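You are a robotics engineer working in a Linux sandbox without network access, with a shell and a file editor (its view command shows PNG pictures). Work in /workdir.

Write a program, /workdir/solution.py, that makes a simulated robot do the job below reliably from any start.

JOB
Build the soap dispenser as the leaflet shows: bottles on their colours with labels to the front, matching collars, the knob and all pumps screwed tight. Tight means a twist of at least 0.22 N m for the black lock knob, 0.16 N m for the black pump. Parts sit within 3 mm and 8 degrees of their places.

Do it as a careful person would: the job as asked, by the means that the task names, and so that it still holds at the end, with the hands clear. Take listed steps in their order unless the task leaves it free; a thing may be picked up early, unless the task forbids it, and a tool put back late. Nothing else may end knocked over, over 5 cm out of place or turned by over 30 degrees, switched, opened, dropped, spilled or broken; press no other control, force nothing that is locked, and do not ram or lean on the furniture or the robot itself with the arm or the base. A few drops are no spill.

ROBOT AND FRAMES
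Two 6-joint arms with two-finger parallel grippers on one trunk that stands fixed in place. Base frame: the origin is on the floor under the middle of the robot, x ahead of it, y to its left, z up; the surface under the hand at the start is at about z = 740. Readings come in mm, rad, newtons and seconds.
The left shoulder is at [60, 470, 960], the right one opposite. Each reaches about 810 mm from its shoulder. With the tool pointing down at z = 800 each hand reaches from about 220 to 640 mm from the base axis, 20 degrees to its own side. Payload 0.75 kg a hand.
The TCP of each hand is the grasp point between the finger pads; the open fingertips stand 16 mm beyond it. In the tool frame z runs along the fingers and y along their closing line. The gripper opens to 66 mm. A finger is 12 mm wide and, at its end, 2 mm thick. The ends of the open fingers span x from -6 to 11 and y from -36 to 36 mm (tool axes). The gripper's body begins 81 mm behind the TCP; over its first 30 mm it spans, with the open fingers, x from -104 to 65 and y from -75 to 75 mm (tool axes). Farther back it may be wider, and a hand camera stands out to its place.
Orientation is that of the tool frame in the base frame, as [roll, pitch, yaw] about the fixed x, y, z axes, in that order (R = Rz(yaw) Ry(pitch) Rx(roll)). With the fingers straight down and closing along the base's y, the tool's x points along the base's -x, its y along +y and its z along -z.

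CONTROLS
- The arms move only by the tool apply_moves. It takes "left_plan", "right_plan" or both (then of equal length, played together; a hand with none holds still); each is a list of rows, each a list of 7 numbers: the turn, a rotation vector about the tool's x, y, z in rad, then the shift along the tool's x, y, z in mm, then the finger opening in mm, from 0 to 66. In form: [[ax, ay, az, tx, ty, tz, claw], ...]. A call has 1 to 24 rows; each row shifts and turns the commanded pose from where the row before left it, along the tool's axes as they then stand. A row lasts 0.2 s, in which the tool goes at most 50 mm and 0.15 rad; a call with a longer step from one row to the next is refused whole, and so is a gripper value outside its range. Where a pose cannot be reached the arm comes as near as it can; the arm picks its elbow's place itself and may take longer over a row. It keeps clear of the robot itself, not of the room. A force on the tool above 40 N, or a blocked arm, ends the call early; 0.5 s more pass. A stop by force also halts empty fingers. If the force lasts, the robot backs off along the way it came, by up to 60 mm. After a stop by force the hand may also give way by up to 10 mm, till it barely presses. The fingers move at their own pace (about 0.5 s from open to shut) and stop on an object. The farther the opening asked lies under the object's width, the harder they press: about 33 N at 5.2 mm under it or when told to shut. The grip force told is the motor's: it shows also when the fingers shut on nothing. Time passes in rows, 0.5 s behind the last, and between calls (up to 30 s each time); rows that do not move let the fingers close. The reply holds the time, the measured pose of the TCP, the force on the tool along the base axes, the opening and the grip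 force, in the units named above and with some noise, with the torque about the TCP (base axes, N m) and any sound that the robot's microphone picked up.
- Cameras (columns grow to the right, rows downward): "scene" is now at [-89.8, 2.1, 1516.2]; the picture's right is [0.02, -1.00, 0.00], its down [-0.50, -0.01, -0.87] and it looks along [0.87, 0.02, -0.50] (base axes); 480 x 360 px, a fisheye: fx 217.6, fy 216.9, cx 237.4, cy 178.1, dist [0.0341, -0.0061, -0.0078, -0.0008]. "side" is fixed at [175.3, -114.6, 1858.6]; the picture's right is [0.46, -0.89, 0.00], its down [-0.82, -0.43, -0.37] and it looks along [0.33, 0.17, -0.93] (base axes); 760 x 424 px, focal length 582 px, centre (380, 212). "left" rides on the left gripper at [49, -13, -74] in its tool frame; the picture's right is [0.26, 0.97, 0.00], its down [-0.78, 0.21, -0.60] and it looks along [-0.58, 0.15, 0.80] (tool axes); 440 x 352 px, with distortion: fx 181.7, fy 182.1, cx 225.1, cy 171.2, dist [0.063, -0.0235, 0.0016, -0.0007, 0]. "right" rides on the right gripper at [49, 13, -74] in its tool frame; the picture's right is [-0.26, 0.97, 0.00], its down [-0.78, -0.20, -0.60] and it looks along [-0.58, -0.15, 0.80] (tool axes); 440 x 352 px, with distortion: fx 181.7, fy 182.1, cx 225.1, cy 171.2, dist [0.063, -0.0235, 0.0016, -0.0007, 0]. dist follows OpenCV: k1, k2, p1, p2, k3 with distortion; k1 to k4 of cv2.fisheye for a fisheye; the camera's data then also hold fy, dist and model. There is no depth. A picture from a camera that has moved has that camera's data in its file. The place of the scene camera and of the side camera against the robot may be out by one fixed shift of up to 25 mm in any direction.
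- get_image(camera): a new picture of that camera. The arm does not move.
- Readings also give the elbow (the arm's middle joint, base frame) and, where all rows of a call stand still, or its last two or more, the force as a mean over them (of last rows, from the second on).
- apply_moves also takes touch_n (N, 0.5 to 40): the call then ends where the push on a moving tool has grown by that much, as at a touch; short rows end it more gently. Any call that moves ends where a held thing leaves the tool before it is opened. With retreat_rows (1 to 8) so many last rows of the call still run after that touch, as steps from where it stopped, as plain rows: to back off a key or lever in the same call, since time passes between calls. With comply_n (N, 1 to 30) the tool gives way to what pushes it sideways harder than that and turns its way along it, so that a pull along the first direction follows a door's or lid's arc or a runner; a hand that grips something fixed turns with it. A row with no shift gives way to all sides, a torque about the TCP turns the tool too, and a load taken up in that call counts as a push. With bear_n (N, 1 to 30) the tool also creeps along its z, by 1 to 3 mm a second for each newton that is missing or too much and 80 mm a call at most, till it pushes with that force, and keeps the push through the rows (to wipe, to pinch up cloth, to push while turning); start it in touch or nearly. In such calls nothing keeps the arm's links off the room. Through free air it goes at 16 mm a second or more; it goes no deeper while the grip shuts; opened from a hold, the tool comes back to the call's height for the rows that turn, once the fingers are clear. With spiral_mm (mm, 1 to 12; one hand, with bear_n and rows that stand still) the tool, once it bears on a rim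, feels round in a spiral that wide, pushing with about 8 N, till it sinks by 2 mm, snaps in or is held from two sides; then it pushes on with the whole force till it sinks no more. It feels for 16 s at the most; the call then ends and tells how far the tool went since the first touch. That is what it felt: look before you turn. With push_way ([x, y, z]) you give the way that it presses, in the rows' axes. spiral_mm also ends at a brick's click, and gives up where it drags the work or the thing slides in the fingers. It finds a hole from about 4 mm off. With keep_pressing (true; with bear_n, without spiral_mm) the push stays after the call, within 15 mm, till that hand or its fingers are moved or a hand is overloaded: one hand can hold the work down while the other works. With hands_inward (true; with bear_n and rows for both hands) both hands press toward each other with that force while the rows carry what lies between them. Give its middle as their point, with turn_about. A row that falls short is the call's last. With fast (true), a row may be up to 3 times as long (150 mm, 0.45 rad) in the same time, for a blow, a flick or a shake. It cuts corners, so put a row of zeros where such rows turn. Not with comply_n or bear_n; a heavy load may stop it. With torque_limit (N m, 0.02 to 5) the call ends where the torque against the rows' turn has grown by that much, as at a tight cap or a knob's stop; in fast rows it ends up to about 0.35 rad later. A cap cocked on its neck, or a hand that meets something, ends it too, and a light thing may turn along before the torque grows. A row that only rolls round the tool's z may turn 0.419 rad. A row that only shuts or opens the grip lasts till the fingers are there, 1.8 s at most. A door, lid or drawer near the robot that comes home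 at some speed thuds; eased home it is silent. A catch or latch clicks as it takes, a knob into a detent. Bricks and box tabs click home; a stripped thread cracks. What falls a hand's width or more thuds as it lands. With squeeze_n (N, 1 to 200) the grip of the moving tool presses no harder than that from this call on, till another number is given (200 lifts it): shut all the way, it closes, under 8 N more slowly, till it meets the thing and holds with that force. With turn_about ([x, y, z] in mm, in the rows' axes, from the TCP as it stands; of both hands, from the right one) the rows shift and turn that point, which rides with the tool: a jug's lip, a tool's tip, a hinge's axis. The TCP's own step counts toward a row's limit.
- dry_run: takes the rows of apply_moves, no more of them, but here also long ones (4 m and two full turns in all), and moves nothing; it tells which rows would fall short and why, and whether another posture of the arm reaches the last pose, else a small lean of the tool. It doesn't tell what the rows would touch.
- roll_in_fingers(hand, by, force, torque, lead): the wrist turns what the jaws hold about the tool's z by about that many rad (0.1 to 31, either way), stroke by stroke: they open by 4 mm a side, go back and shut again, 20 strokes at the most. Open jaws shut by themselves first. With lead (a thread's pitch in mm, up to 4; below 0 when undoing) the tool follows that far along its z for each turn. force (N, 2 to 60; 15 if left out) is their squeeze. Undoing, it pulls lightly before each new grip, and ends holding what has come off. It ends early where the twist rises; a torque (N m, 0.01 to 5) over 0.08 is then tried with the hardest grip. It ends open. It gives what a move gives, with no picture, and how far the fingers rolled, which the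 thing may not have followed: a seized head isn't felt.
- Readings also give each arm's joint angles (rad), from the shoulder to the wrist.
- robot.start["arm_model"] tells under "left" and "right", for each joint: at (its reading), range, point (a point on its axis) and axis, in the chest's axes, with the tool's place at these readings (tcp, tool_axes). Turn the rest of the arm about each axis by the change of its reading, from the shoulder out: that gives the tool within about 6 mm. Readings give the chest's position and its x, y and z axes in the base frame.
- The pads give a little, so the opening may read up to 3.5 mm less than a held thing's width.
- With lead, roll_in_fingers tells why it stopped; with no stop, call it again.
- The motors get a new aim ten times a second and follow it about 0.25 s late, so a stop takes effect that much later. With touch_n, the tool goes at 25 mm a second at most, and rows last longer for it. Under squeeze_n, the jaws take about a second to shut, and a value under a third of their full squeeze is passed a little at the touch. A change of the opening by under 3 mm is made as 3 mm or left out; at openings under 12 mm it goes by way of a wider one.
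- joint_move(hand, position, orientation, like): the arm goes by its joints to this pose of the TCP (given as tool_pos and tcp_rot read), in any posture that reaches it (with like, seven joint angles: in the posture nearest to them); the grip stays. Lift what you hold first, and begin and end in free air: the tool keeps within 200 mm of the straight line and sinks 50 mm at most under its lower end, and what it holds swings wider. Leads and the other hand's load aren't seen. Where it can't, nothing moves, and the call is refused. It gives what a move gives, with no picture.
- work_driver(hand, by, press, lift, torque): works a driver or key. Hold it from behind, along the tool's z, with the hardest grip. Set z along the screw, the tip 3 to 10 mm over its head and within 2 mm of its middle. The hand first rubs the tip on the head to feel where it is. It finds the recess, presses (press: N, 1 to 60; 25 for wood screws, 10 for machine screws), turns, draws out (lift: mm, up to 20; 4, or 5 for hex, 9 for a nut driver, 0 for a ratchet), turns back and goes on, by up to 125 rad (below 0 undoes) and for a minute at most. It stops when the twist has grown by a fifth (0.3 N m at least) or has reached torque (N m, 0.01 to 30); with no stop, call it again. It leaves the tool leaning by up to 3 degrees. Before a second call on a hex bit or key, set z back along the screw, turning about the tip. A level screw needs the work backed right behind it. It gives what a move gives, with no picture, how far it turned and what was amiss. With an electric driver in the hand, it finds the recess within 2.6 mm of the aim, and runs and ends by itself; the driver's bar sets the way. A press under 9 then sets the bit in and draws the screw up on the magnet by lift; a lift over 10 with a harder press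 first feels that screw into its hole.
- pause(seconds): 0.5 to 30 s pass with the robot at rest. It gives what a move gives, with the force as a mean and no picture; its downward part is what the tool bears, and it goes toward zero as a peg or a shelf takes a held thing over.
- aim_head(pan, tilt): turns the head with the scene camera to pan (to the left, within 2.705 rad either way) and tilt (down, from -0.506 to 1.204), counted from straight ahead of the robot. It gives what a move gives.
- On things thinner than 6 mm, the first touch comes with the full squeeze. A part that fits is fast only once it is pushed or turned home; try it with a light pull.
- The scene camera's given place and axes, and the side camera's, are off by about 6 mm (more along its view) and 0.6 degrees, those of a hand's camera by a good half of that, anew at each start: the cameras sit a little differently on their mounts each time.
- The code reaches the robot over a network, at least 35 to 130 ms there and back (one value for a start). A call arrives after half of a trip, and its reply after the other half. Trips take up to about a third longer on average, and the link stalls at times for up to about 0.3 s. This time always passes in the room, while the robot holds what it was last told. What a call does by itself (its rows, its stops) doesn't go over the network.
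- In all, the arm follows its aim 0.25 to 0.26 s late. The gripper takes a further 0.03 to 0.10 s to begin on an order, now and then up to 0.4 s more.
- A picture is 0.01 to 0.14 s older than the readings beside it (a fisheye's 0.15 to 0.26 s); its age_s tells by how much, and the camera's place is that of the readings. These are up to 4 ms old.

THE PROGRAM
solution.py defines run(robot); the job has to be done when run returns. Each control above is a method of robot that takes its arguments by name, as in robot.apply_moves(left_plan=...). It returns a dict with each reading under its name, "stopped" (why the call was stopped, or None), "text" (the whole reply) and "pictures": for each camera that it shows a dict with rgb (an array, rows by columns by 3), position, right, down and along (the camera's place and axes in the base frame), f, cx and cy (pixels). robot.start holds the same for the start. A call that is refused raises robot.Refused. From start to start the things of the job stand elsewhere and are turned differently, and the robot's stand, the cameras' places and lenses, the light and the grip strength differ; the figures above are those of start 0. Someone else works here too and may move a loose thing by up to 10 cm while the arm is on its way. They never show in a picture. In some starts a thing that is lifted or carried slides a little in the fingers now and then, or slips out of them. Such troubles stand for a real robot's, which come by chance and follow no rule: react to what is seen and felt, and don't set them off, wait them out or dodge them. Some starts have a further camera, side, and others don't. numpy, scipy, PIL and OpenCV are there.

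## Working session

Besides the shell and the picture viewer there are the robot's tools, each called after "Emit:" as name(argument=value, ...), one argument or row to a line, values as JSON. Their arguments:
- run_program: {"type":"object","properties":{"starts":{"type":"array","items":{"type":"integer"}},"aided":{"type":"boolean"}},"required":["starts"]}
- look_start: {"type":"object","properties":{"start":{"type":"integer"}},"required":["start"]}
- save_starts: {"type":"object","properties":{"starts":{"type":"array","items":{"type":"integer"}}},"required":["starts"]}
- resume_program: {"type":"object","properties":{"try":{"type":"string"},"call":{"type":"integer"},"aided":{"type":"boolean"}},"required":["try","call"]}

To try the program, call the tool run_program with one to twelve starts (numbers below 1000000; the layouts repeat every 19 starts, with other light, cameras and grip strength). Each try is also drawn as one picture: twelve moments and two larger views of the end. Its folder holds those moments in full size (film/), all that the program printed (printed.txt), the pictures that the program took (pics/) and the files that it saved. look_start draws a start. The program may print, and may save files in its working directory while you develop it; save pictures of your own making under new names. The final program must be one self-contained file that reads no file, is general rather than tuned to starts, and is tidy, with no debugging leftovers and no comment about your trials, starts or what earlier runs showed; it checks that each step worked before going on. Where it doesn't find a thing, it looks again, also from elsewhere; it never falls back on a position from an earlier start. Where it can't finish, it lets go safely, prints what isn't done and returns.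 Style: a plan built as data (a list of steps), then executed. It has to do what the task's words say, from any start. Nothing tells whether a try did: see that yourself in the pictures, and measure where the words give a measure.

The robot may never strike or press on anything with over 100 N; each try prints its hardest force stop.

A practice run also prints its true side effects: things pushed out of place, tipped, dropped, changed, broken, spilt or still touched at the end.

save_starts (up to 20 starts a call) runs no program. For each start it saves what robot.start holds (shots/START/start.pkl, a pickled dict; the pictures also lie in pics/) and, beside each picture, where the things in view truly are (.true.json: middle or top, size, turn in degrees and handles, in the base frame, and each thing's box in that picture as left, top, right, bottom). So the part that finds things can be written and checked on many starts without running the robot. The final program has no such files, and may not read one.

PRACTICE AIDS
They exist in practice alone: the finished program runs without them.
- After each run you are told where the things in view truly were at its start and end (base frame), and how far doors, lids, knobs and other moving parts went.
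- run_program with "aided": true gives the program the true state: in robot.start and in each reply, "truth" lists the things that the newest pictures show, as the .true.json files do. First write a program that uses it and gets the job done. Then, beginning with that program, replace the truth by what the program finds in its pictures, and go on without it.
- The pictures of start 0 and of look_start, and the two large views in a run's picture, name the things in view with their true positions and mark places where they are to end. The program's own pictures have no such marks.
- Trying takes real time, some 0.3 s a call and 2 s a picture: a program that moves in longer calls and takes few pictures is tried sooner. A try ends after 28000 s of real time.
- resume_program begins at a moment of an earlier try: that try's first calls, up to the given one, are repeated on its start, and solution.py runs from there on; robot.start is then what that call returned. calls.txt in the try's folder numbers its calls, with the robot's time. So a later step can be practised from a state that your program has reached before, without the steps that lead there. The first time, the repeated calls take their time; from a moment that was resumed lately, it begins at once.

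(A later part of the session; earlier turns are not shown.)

```bash
cd /workdir && ls -la . src dev && cat src/10_math.py src/20_motion.py
```

```text
.:
total 48
drwxr-xr-x  8 agent agent  4096 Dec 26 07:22 .
drwxr-xr-x 22 root  root   4096 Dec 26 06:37 ..
drwxr-xr-x  2 agent agent  4096 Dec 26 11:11 dev
drwxr-xr-x  2 agent agent  4096 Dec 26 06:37 pics
drwxr-xr-x 40 agent agent  4096 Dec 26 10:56 runs
drwxr-xr-x 41 agent agent  4096 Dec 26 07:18 shots
-rw-r--r--  1 agent agent 14575 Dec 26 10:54 solution.py
drwxr-xr-x  2 agent agent  4096 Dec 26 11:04 src
drwxr-xr-x  3 agent agent  4096 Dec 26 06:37 start0

dev:
total 140
drwxr-xr-x 2 agent agent 4096 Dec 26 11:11 .
drwxr-xr-x 8 agent agent 4096 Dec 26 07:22 ..
-rw-r--r-- 1 agent agent 5268 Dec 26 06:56 ba.py
-rw-r--r-- 1 agent agent  922 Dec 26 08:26 c1.py
-rw-r--r-- 1 agent agent  565 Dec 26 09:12 c2.py
-rw-r--r-- 1 agent agent  762 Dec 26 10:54 c3.py
-rw-r--r-- 1 agent agent 1123 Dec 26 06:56 cam.py
-rw-r--r-- 1 agent agent 2215 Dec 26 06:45 e1.py
-rw-r--r-- 1 agent agent 1167 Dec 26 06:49 e2.py
-rw-r--r-- 1 agent agent 2471 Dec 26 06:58 e3.py
-rw-r--r-- 1 agent agent 1300 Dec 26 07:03 e4.py
-rw-r--r-- 1 agent agent  629 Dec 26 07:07 e5.py
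-rw-r--r-- 1 agent agent 3713 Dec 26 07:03 explib.py
-rw-r--r-- 1 agent agent 2730 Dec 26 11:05 fing.py
-rw-r--r-- 1 agent agent 1888 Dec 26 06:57 fitkin.py
-rw-r--r-- 1 agent agent 3225 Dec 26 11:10 geo.py
-rw-r--r-- 1 agent agent 2282 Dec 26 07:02 geo4.py
-rw-r--r-- 1 agent agent 1375 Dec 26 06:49 kin.py
-rw-r--r-- 1 agent agent  292 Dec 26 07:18 layouts.py
-rw-r--r-- 1 agent agent  986 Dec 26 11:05 lib.py
-rw-r--r-- 1 agent agent 2424 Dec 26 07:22 m1.py
-rw-r--r-- 1 agent agent 1584 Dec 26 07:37 m2.py
-rw-r--r-- 1 agent agent 1971 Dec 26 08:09 m3.py
-rw-r--r-- 1 agent agent 1323 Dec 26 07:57 m4.py
-rw-r--r-- 1 agent agent 1096 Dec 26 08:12 m5.py
-rw-r--r-- 1 agent agent 1324 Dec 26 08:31 m6.py
-rw-r--r-- 1 agent agent 2402 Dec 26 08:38 m7.py
-rw-r--r-- 1 agent agent 2190 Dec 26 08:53 m8.py
-rw-r--r-- 1 agent agent 1993 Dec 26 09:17 m9.py
-rw-r--r-- 1 agent agent 3157 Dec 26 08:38 mech.py
-rw-r--r-- 1 agent agent  863 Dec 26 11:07 t1.py
-rw-r--r-- 1 agent agent 1160 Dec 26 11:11 t2.py
-rw-r--r-- 1 agent agent 1913 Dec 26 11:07 tr.py
-rw-r--r-- 1 agent agent 1163 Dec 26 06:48 view.py

src:
total 56
drwxr-xr-x 2 agent agent  4096 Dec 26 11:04 .
drwxr-xr-x 8 agent agent  4096 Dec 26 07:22 ..
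-rw-r--r-- 1 agent agent  3604 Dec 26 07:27 10_math.py
-rw-r--r-- 1 agent agent  7052 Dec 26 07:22 20_motion.py
-rw-r--r-- 1 agent agent 10110 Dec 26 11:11 30_shapes.py
-rw-r--r-- 1 agent agent  4178 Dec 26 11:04 40_belief.py
-rw-r--r-- 1 agent agent 15482 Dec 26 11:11 50_vision.py
import re

import cv2
import numpy as np
from scipy.spatial.transform import Rotation

# ---------------------------------------------------------------- geometry

UP = np.array([0.0, 0.0, 1.0])
SIDE = {"left": -1, "right": 1}
UPPER_ARM, FOREARM, HAND = np.array([60.0, 0.0, 300.0]), 300.0, 199.7
JOINT_LOW = np.array([-2.9, -1.7, 0.33, -2.3, 0.22, -2.92])
JOINT_HIGH = np.array([2.9, 1.16, 2.90, 2.3, 2.10, 2.92])


class Trouble(Exception):
    """A step did not come off as planned."""


def rx(a):
    c, s = np.cos(a), np.sin(a)
    return np.array([[1.0, 0, 0], [0, c, -s], [0, s, c]])


def ry(a):
    c, s = np.cos(a), np.sin(a)
    return np.array([[c, 0, s], [0, 1.0, 0], [-s, 0, c]])


def rz(a):
    c, s = np.cos(a), np.sin(a)
    return np.array([[c, -s, 0], [s, c, 0], [0, 0, 1.0]])


def turned(vector):
    return cv2.Rodrigues(np.asarray(vector, float))[0]


def turn_of(R):
    return Rotation.from_matrix(R).as_rotvec()


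def wrap(a):
    return (a + np.pi) % (2 * np.pi) - np.pi


def norm(v):
    return np.linalg.norm(v, axis=-1)


def unit(v):
    v = np.asarray(v, float)
    return v / (norm(v)[..., None] + 1e-12)


def frame(R=None, p=(0, 0, 0)):
    T = np.eye(4)
    if R is not None:
        T[:3, :3] = R
    T[:3, 3] = p
    return T


def inverse(T):
    return frame(T[:3, :3].T, -T[:3, :3].T @ T[:3, 3])


def apply(T, points):
    return np.asarray(points, float) @ T[:3, :3].T + T[:3, 3]


def shifted(T, by):
    return frame(T[:3, :3], T[:3, 3] + by)


def lifted(T, by):
    return shifted(T, UP * by)


def nudge(v):
    """The frame of a small turn v[:3] and shift v[3:]."""
    return frame(turned(v[:3]), v[3:])


def between(A, B, share):
    R = A[:3, :3] @ turned(share * turn_of(A[:3, :3].T @ B[:3, :3]))
    return frame(R, A[:3, 3] + share * (B[:3, 3] - A[:3, 3]))


def heading(T):
    return np.arctan2(T[1, 0], T[0, 0])


def pointing(yaw, lean=0.0):
    """Tool axes: the fingers point down, leaning toward the direction yaw, where the camera looks."""
    return rz(yaw) @ ry(np.pi - lean)


def shoulder(side):
    return np.array([60.0, -470.0 * SIDE[side], 960.0])


def arm_frames(side, q):
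    """The elbow, the tool's frame, and the axis of each joint with a point on it."""
    s, base = SIDE[side], shoulder(side)
    R1 = rz(s * q[0])
    R2 = R1 @ ry(q[1])
    elbow = base + R2 @ UPPER_ARM
    R3 = R2 @ ry(q[2])
    wrist = elbow + FOREARM * R3[:, 2]
    R4 = R3 @ rz(s * q[3])
    R6 = R4 @ ry(q[4]) @ rz(s * q[5])
    axes = np.array([s * UP, R1[:, 1], R1[:, 1], s * R3[:, 2], R4[:, 1], s * R6[:, 2]])
    return frame(R6, wrist + HAND * R6[:, 2]), axes, np.array([base, base, elbow, wrist, wrist, wrist])


def forward(side, q):
    return arm_frames(side, q)[0]


def joints_for(side, T):
    """Joint angles of a tool pose, elbow up; a pose too far off gives a straight elbow."""
    s = SIDE[side]
    w = T[:3, 3] - HAND * T[:3, 2] - shoulder(side)
    bearing, radius = np.arctan2(w[1], w[0]), np.hypot(w[0], w[1])
    upper, crank = norm(UPPER_ARM), np.arctan2(UPPER_ARM[0], UPPER_ARM[2])
    bend = np.arccos(np.clip((w @ w - upper ** 2 - FOREARM ** 2) / (2 * upper * FOREARM), -1, 1))
    lift = np.arctan2(radius, w[2]) - np.arctan2(FOREARM * np.sin(bend), upper + FOREARM * np.cos(bend))
    M = (rz(bearing) @ ry(lift + bend)).T @ T[:3, :3]
    return np.array([s * bearing, lift - crank, bend + crank, s * np.arctan2(M[1, 2], M[0, 2]),
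                     np.arccos(np.clip(M[2, 2], -1, 1)), s * np.arctan2(M[2, 1], -M[2, 0])])


def within_limits(q):
    return bool(np.all(q > JOINT_LOW) and np.all(q < JOINT_HIGH))


# ---------------------------------------------------------------- motion

FRICTION = np.array([3.0, 12.0, 8.0, 3.0, 3.0, 2.5]) * 1e-3
DEAD_BAND = np.array([0.7, 0.9, 1.1, 2.0, 1.6, 2.0]) * 1e-3
OPEN = 66.0


class Link:
    """The robot's controls, keeping the newest readings."""

    def __init__(self, robot):
        self.robot, self.readings = robot, robot.start

    def call(self, control, **arguments):
        reply = getattr(self.robot, control)(**arguments)
        if "left_tool_pos" in reply:
            self.readings = reply
        return reply


class Arm:
    """One arm. Poses are true ones: the readings, corrected by the joint offsets that the pictures give."""

    def __init__(self, link, side, offsets):
        self.link, self.side, self.offsets = link, side, offsets
        self.command = self.read_pose()
        self.slide = np.array([-FRICTION, FRICTION])
        self.claw = OPEN

    def reading(self, name):
        return self.link.readings[f"{self.side}_{name}"]

    def read_pose(self):
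        return frame(Rotation.from_euler("xyz", self.reading("tcp_rot")).as_matrix(), self.reading("tool_pos"))

    def read_joints(self):
        return joints_for(self.side, self.read_pose())

    def joints(self):
        return self.read_joints() + self.offsets()

    def pose(self):
        return forward(self.side, self.joints())

    def width(self):
        return self.reading("grip_width")

    def lead(self):
        """How far the command of each joint is ahead of the joint."""
        return joints_for(self.side, self.command) - self.read_joints()

    def commands_for(self, path, pressed=False):
        """Commanded poses that take the joints along path, each led by its friction in the way it goes."""
        anchor, lead, commands = self.joints(), self.lead(), []
        if pressed:
            lead = np.clip(lead, *self.slide)
        for q in path:
            going = np.abs(q - anchor) > DEAD_BAND
            lead = np.where(going, np.where(q > anchor, self.slide[1], self.slide[0]), lead)
            anchor = np.where(going, q, anchor)
            aim = anchor + lead - self.offsets()
            aim[2] = max(aim[2], 0.27)
            commands.append(forward(self.side, aim))
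        return commands

    def rows_for(self, commands):
        rows, last = [], self.command
        for goal in commands:
            step = inverse(last) @ goal
            count = int(max(norm(step[:3, 3]) / 48, norm(turn_of(step[:3, :3])) / 0.145)) + 1
            start = last
            for k in range(count):
                pose = between(start, goal, (k + 1) / count)
                step = inverse(last) @ pose
                rows.append([*turn_of(step[:3, :3]).tolist(), *step[:3, 3].tolist(), self.claw])
                last = pose
        return rows

    def account(self, rows, reply, guided=False):
        """Keeps track of the commanded pose after a call."""
        if reply["stopped"] or guided or "out of reach" in reply["text"]:
            self.command = self.read_pose()
            return False
        for row in rows:
            self.command = self.command @ nudge(np.array(row[:6]))
        return True

    def send(self, rows, **options):
        """Runs rows; tells whether all of them ran."""
        guided = "bear_n" in options or "comply_n" in options
        for k in range(0, len(rows), 24):
            reply = self.link.call("apply_moves", **{f"{self.side}_plan": rows[k:k + 24]}, **options)
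            if not self.account(rows[k:k + 24], reply, guided):
                return False
        return True

    def learn_friction(self, before):
        """After a move in free air: notes the lead at which each joint slid, or did not yet."""
        moved, lead = self.read_joints() - before, self.lead()
        for j in range(6):
            low, high = self.slide[:, j]
            if abs(moved[j]) > 0.06:
                change = 0.6 * (lead[j] - (high if moved[j] > 0 else low))
                low, high = low + change, high + change
            elif moved[j] > 2 * DEAD_BAND[j]:
                low, high = low + 0.4 * (lead[j] - high), lead[j]
            elif moved[j] < -2 * DEAD_BAND[j]:
                low, high = lead[j], high + 0.4 * (lead[j] - low)
            low, high = min(low, lead[j]), max(high, lead[j])
            spare = (high - low) - np.clip(high - low, 0.6 * FRICTION[j], 4 * FRICTION[j])
            if lead[j] > (low + high) / 2:
                low += spare
            else:
                high -= spare
            self.slide[:, j] = low, high

    def follow(self, path, free=True, **options):
        before = self.read_joints()
        done = self.send(self.rows_for(self.commands_for(path, pressed=not free)), **options)
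        if done and free:
            self.learn_friction(before)
        return done

    def line(self, goal, speed=30.0, start=None):
        """Joint path of a straight move, eased at both ends; speed in mm a row."""
        start = self.pose() if start is None else start
        step = inverse(start) @ goal
        size = max(norm(step[:3, 3]) / speed, norm(turn_of(step[:3, :3])) / min(0.11, speed / 200))
        count = int(np.ceil(1.3 * size)) + (size > 0.25)
        shares = np.arange(1, max(count, 1) + 1) / max(count, 1)
        shares = 0.4 * shares + 0.3 * (1 - np.cos(np.pi * shares))
        return [joints_for(self.side, between(start, goal, share)) for share in shares]

    def go(self, goal, speed=30.0, free=True, **options):
        return self.follow(self.line(goal, speed), free, **options)

    def miss(self, goal, point=(0, 0, 0)):
        """Distance of a point of the tool, and angle of the tool, from a goal."""
        pose = self.pose()
        return apply(goal, point) - apply(pose, point), norm(turn_of(pose[:3, :3].T @ goal[:3, :3]))

    def settle(self, goal, within=0.8, angle=0.008, point=(0, 0, 0), tries=8):
        """Small corrections in free air until a point of the tool is at its goal."""
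        for _ in range(tries):
            off, turn = self.miss(goal, point)
            if norm(off * [1, 1, 0.5]) < within and turn < angle:
                return True
            if not self.go(goal, 12.0):
                return False
        return False

    def grip(self, opening, **options):
        self.claw = float(opening)
        self.send([[0, 0, 0, 0, 0, 0, self.claw]], **options)
        return self.width()


def move_both(arms, goals, speed):
    """Straight moves of both arms in one call."""
    starts = [arm.pose() for arm in arms]
    count = int(max(norm(goal[:3, 3] - start[:3, 3]) for start, goal in zip(starts, goals)) / speed) + 1
    plans = []
    for arm, start, goal in zip(arms, starts, goals):
        shift = goal[:3, 3] - start[:3, 3]
        plans.append(arm.rows_for([shifted(arm.command, shift * (k + 1) / count) for k in range(count)]))
    reply = arms[0].link.call("apply_moves", **{f"{arm.side}_plan": rows for arm, rows in zip(arms, plans)})
    return all([arm.account(rows, reply) for arm, rows in zip(arms, plans)])
```

```bash
cd /workdir && cat src/30_shapes.py src/40_belief.py
```

```text
# ---------------------------------------------------------------- shapes (mm, each in its own frame)

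TABLE = 740.0
COLOURS = ("orange", "green", "blue")
POCKET_X = {"orange": -85.0, "green": 0.0, "blue": 85.0}
POCKET_Y, POST_Y = -16.0, 40.0
FLOOR, WALL_TOP, SHOULDERS, PLATE_TOP, NECK_TOP, STUD_TOP = 10.0, 24.0, 110.0, 114.0, 137.0, 128.0
RACK_HOLES, RACK_TOP = (-74.0, 0.0, 74.0), 108.0


class Solid:
    """A box or an upright rod. Holes are (x, y, radius); a traced solid's outline is sought in pictures."""

    def __init__(self, tint, x, y, z, is_rod=False, bevel=0.0, holes=(), traced=True, pitch=0.0):
        spans = np.array([x, y, z], float)
        self.tint, self.is_rod, self.bevel, self.traced = tint, is_rod, bevel, traced
        self.half = (spans[:, 1] - spans[:, 0]) / 2
        self.frame = frame(rx(pitch), spans.mean(1))
        self.holes = [(np.array(hole[:2]) - spans.mean(1)[:2], hole[2]) for hole in holes]

    def rim(self, corners, height, facing):
        """Edges round a prism: both ends, and the normals of the two faces that meet there."""
        corners = np.c_[corners, np.zeros(len(corners))]
        ends = np.roll(corners, -1, 0)
        sides = facing * unit(np.cross(ends - corners, UP))
        edges = [(a + up * height * UP, b + up * height * UP, n, up * UP)
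                 for up in (-1, 1) for a, b, n in zip(corners, ends, sides)]
        if facing > 0 and height > 0.5:
            edges += [(a - height * UP, a + height * UP, n, m) for a, n, m in zip(corners, sides, np.roll(sides, 1, 0))]
        return edges

    def edge_samples(self):
        """Rows of point, tangent, two face normals and bevel."""
        core = self.half - self.bevel
        corners = circle(core[0]) if self.is_rod else np.array([[1, 1], [-1, 1], [-1, -1], [1, -1]]) * core[:2]
        edges = [(*edge, self.bevel) for edge in self.rim(corners, core[2], 1)]
        for centre, radius in self.holes:
            edges += [(*edge, 0.0) for edge in self.rim(centre + circle(radius), self.half[2], -1)]
        R, rows = self.frame[:3, :3], []
        for a, b, first, second, bevel in edges:
            count = int(np.clip(norm(b - a) / 2.5, 1, 10 if self.is_rod else 50))
            rows += [[*apply(self.frame, a + (b - a) * (k + 0.5) / count), *R @ (b - a) / count,
                      *R @ first, *R @ second, bevel] for k in range(count)]
        return np.array(rows)

    def skin(self):
        """Points on the solid's sides."""
        levels = np.linspace(-self.half[2], self.half[2], int(self.half[2] / 8) + 2)
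        if self.is_rod:
            ring = circle(self.half[0], 10 if self.half[0] > 4 else 3)
        else:
            xs, ys = (np.linspace(-half, half, int(half / 9) + 2) for half in self.half[:2])
            ring = [(x, y) for x in xs for y in ys if x in xs[[0, -1]] or y in ys[[0, -1]]]
        return apply(self.frame, [(*point, z) for point in ring for z in levels])


def circle(radius, count=40):
    angles = np.arange(count) * 2 * np.pi / count
    return radius * np.c_[np.cos(angles), np.sin(angles)]


def about(middle, half):
    return middle - half, middle + half


def rod(tint, radius, z, at=(0, 0), **more):
    return Solid(tint, about(at[0], radius), about(at[1], radius), z, is_rod=True, **more)


class Shape:
    def __init__(self, solids):
        self.solids = solids
        traced = [(k, solid.edge_samples()) for k, solid in enumerate(solids) if solid.traced]
        self.edges = np.vstack([rows for _, rows in traced] or [np.zeros((0, 13))])
        self.owner = np.array([k for k, rows in traced for _ in rows], int)
        self.skin = np.vstack([solid.skin() for solid in solids if solid.half.min() > 0.5])

    def outline(self, eye):
        """The edge samples that form outlines as seen from eye: points, tangents, outward ways, solids."""
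        sight = eye - self.edges[:, :3]
        chosen = (np.sum(self.edges[:, 6:9] * sight, 1) > 0) != (np.sum(self.edges[:, 9:12] * sight, 1) > 0)
        edges = self.edges[chosen]
        outward = unit(np.cross(edges[:, 3:6], sight[chosen]))
        outward *= np.sign(np.sum(outward * (edges[:, 6:9] + edges[:, 9:12]), 1))[:, None]
        return edges[:, :3] + edges[:, 12:] * outward, edges[:, 3:6], outward, self.owner[chosen]


def faced(tint, x, y, z, side_tint=None, **more):
    """A solid of which only the top face is traced."""
    return [Solid(side_tint, x, y, (z[0], z[1] - 0.1), traced=False, **more), Solid(tint, x, y, (z[1] - 0.1, z[1]), **more)]


def stand_shape():
    solids = [Solid("metal", (-130, 130), (-55, 55), (0, FLOOR), traced=False),
              rod("metal", 7, (FLOOR, SHOULDERS), (0, POST_Y), traced=False),
              rod("metal", 4, (SHOULDERS, STUD_TOP), (0, POST_Y), traced=False)]
    for colour, x in POCKET_X.items():
        solids.append(Solid(colour, about(x, 23.2), about(POCKET_Y, 23.2), (FLOOR, FLOOR + 0.4)))
        for side in (-28.25, 28.25):
            solids += faced("metal", about(x + side, 1.5), about(POCKET_Y, 29.75), (FLOOR, WALL_TOP), "metal")
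            solids += faced("metal", about(x, 29.75), about(POCKET_Y + side, 1.5), (FLOOR, WALL_TOP), "metal")
    return Shape(solids)


def bottle_shape(colour):
    return Shape([Solid(colour, (-26, 26), (-26, 26), (0, 100), bevel=3.2),
                  Solid("white", (-20, 20), (-26.3, -26), (28, 84.5)),
                  rod(colour, 11.8, (100, 127), bevel=0.8), rod("shade", 9.75, (127, 127.1))])


SHAPES = {
    "stand": stand_shape(),
    "plate": Shape(faced("metal", (-119.6, 119.6), (-26.7, 26.7), (0, 4), holes=[(x, 0, 13.2) for x in POCKET_X.values()])
                   + faced("metal", (-15.9, 15.9), (26.7, 69.8), (0, 4), holes=[(0, POST_Y - POCKET_Y, 5)])),
    "rest": Shape([Solid("wood", (-60, 60), (-35, 35), (0, 13.5), traced=False)]),
    "knob": Shape([rod("black", 14, (0, 18.2), bevel=2.2)]),
    "pump": Shape([rod("black", 16.4, (-0.2, 18.8), bevel=2.2), rod("black", 11.5, (32.7, 44), bevel=1.2),
                   Solid("black", (-4.2, 4.2), (-34, 0), (36.5, 43), bevel=1.5), rod("metal", 4.5, (18, 32), traced=False),
                   rod("white", 5.5, (-23, 0)), rod("white", 2.5, (-94, -23))]),
    "rack": Shape([Solid("wood", (-110, 110), (-22, 22), (96, RACK_TOP), bevel=1.0),
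                   Solid("wood", (-110, 110), (-35, 35), (0, 8.5), bevel=1.5),
                   Solid("wood", (-110, -102), (-22, 22), (8, 96)), Solid("wood", (102, 110), (-22, 22), (8, 96))]),
    "leaflet": Shape([Solid("white", (-210, 210), about(-29, 1), about(132.5, 148.5), pitch=-0.47),
                      Solid("white", (-200, 200), (-20, 96), (0, 100), traced=False)]),
    "room": Shape([Solid("black", (-300, 180), (-620, 620), (770, 823), traced=False)]),
    **{f"{colour} bottle": bottle_shape(colour) for colour in COLOURS},
    **{f"{colour} collar": Shape(faced(colour, (-19.7, 19.7), (-19.7, 19.7), (0, 9), is_rod=True, holes=[(0, 0, 12.5)]))
       for colour in COLOURS},
}


class Scenery:
    """The solids of the known things at their places, for casting rays and measuring clearance."""

    def __init__(self, things):
        things = [thing for thing in things if thing.known]
        self.solids = [solid for thing in things for solid in thing.shape.solids]
        self.frames = np.vstack([thing.pose() @ [solid.frame for solid in thing.shape.solids] for thing in things])
        self.half = np.array([solid.half for solid in self.solids])
        self.is_rod = np.array([solid.is_rod for solid in self.solids])
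        counts = np.cumsum([0] + [len(thing.shape.solids) for thing in things])
        self.first = dict(zip(things, counts))

    def first_hits(self, eye, targets):
        """For the ray from eye through each target, the index of the solid that it meets first, or -1."""
        ways, nearest, hits = unit(targets - eye), np.full(len(targets), np.inf), np.full(len(targets), -1)
        for k, solid in enumerate(self.solids):
            R, centre = self.frames[k, :3, :3], self.frames[k, :3, 3]
            near = np.flatnonzero(norm(centre - eye) ** 2 - np.maximum(ways @ (centre - eye), 0) ** 2 < solid.half @ solid.half)
            if not len(near):
                continue
            origin, way, half = (eye - centre) @ R, ways[near] @ R + 1e-12, solid.half - 0.3 * solid.bevel
            low, high = (-np.sign(way) * half - origin) / way, (np.sign(way) * half - origin) / way
            enter, leave = low.max(1), high.min(1)
            if solid.is_rod:
                a, b = np.sum(way[:, :2] ** 2, 1), way[:, :2] @ origin[:2]
                root = np.sqrt(np.maximum(b * b - a * (origin[:2] @ origin[:2] - half[0] ** 2), 0))
                enter, leave = np.maximum(enter, (-b - root) / a), np.minimum(leave, (-b + root) / a)
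            met = (enter < leave) & (enter > 0) & (enter < nearest[near])
            for middle, radius in solid.holes:
                met &= np.max([norm(origin[:2] + way[:, :2] * t[:, None] - middle) for t in (enter, leave)], 0) > radius
            nearest[near[met]], hits[near[met]] = enter[met], k
        return hits

    def clearance(self, points, radii=0.0, cap=40.0):
        """The least gap between the solids or the table and a set of balls, for each of several sets."""
        radii = np.broadcast_to(radii, points.shape[:-1])
        gaps = np.minimum(points[..., 2] - TABLE - radii, cap)
        low, high = (points - radii[..., None]).min((0, 1)), (points + radii[..., None]).max((0, 1))
        extent = np.einsum("kij,kj->ki", np.abs(self.frames[:, :3, :3]), self.half) + cap
        centres = self.frames[:, :3, 3]
        for k in np.flatnonzero(np.all((centres - extent < high) & (centres + extent > low), 1) & (self.half.min(1) > 0.5)):
            beyond = np.abs((points - centres[k]) @ self.frames[k, :3, :3])
            if self.is_rod[k]:
                beyond[..., 0], beyond[..., 1] = np.hypot(beyond[..., 0], beyond[..., 1]), -1e3
            beyond -= self.half[k]
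            gaps = np.minimum(gaps, norm(np.maximum(beyond, 0)) + np.minimum(beyond.max(-1), 0) - radii)
        return gaps.min(-1)


# ---------------------------------------------------------------- what is known, and how well

# Doubts about a pose: turns about, then shifts along, the axes of what carries it.
SURE = np.zeros(6)
STANDING = np.array([0.001, 0.001, 0.15, 8.0, 8.0, 0.2])
LYING = np.array([0.15, 0.15, 0.15, 8.0, 8.0, 3.0])
SEATED = np.array([0.006, 0.006, 0.012, 0.4, 0.4, 0.2])
PERCHED = np.array([0.03, 0.03, 0.2, 1.5, 1.5, 2.0])
GRIPPED = np.array([0.03, 0.08, 0.04, 2.0, 0.7, 2.0])
JOSTLED = np.array([0.0, 0.0, 0.005, 0.7, 0.7, 0.0])
JOINT_DOUBT = np.radians([1.5, 1.0, 1.0, 2.5, 2.0, 2.5])
POSTURE_DOUBT = np.radians([0.07, 0.07, 0.07, 0.12, 0.12, 0.12])
HAND_CAMERA_DOUBT = np.array([0.006, 0.006, 0.006, 4.0, 4.0, 4.0])
SCENE_CAMERA_DOUBT = np.array([0.011, 0.011, 0.011, 13.0, 13.0, 13.0])


class Belief:
    """Corrections to the joints, the cameras and the things' poses, with their joint covariance."""

    def __init__(self):
        self.state, self.spread = np.zeros(0), np.zeros((0, 0))

    def add(self, doubt):
        part = slice(len(self.state), len(self.state) + len(doubt))
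        self.state, self.spread = np.pad(self.state, (0, len(doubt))), np.pad(self.spread, (0, len(doubt)))
        self.fade(part, 0.0, doubt)
        return part

    def fade(self, part, keep, doubt):
        """Keeps a share of a part's corrections and adds fresh doubt."""
        self.state[part] *= keep
        self.spread[part, :] *= keep
        self.spread[:, part] *= keep
        self.spread[part, part] += np.diag(np.square(doubt))


class Calibration:
    """An arm's true frame: the read joints with a lasting offset and one that changes with the posture."""

    def __init__(self, belief, side, read_joints):
        self.belief, self.side, self.read_joints = belief, side, read_joints
        self.lasting, self.passing = belief.add(JOINT_DOUBT), belief.add(POSTURE_DOUBT)
        self.posture = np.zeros(6)

    def offsets(self):
        return self.belief.state[self.lasting] + self.belief.state[self.passing]

    def note_posture(self):
        keep = np.exp(-norm(self.read_joints() - self.posture) / 1.2)
        self.belief.fade(self.passing, keep, POSTURE_DOUBT * np.sqrt(1 - keep ** 2))
        self.posture = self.read_joints()

    def place(self):
        """The pose, and its twist for each correction."""
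        pose, axes, points = arm_frames(self.side, self.read_joints() + self.offsets())
        twists = np.zeros((6, len(self.belief.state)))
        twists[:, self.lasting] = twists[:, self.passing] = np.c_[axes, np.cross(points, axes)].T
        return pose, twists


class Thing:
    """Something with a pose, carried by the table (None), another thing or an arm's calibration."""

    def __init__(self, belief, kind):
        self.belief, self.kind, self.shape, self.part = belief, kind, SHAPES.get(kind), belief.add(SURE)
        self.carrier, self.pivot, self.rest, self.known = None, np.eye(4), np.eye(4), False

    def put(self, pose, doubt, carrier=None):
        local = inverse(carrier.place()[0]) @ pose if carrier else pose
        self.pivot = frame(p=(0, 0, 0) if isinstance(carrier, Calibration) and self.shape else local[:3, 3])
        self.carrier, self.rest, self.known = carrier, inverse(self.pivot) @ local, True
        self.belief.fade(self.part, 0.0, doubt)

    def doubt(self, more):
        self.belief.fade(self.part, 1.0, more)

    def place(self):
        base, twists = self.carrier.place() if self.carrier else (np.eye(4), np.zeros((6, len(self.belief.state))))
        moved = base @ self.pivot @ nudge(self.belief.state[self.part])
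        axes = base[:3, :3].T
        twists[:, self.part] = np.r_[np.c_[axes, np.cross(moved[:3, 3], axes)], np.c_[0 * axes, axes]].T
        return moved @ self.rest, twists

    def pose(self):
        return self.place()[0]


class Camera(Thing):
    def __init__(self, belief):
        super().__init__(belief, "camera")
        self.greys = []

    def mount(self, picture, doubt, hand=None):
        axes = Rotation.from_matrix(np.transpose([picture[name] for name in ("right", "down", "along")])).as_matrix()
        self.put(frame(axes, picture["position"]), doubt, hand)
```

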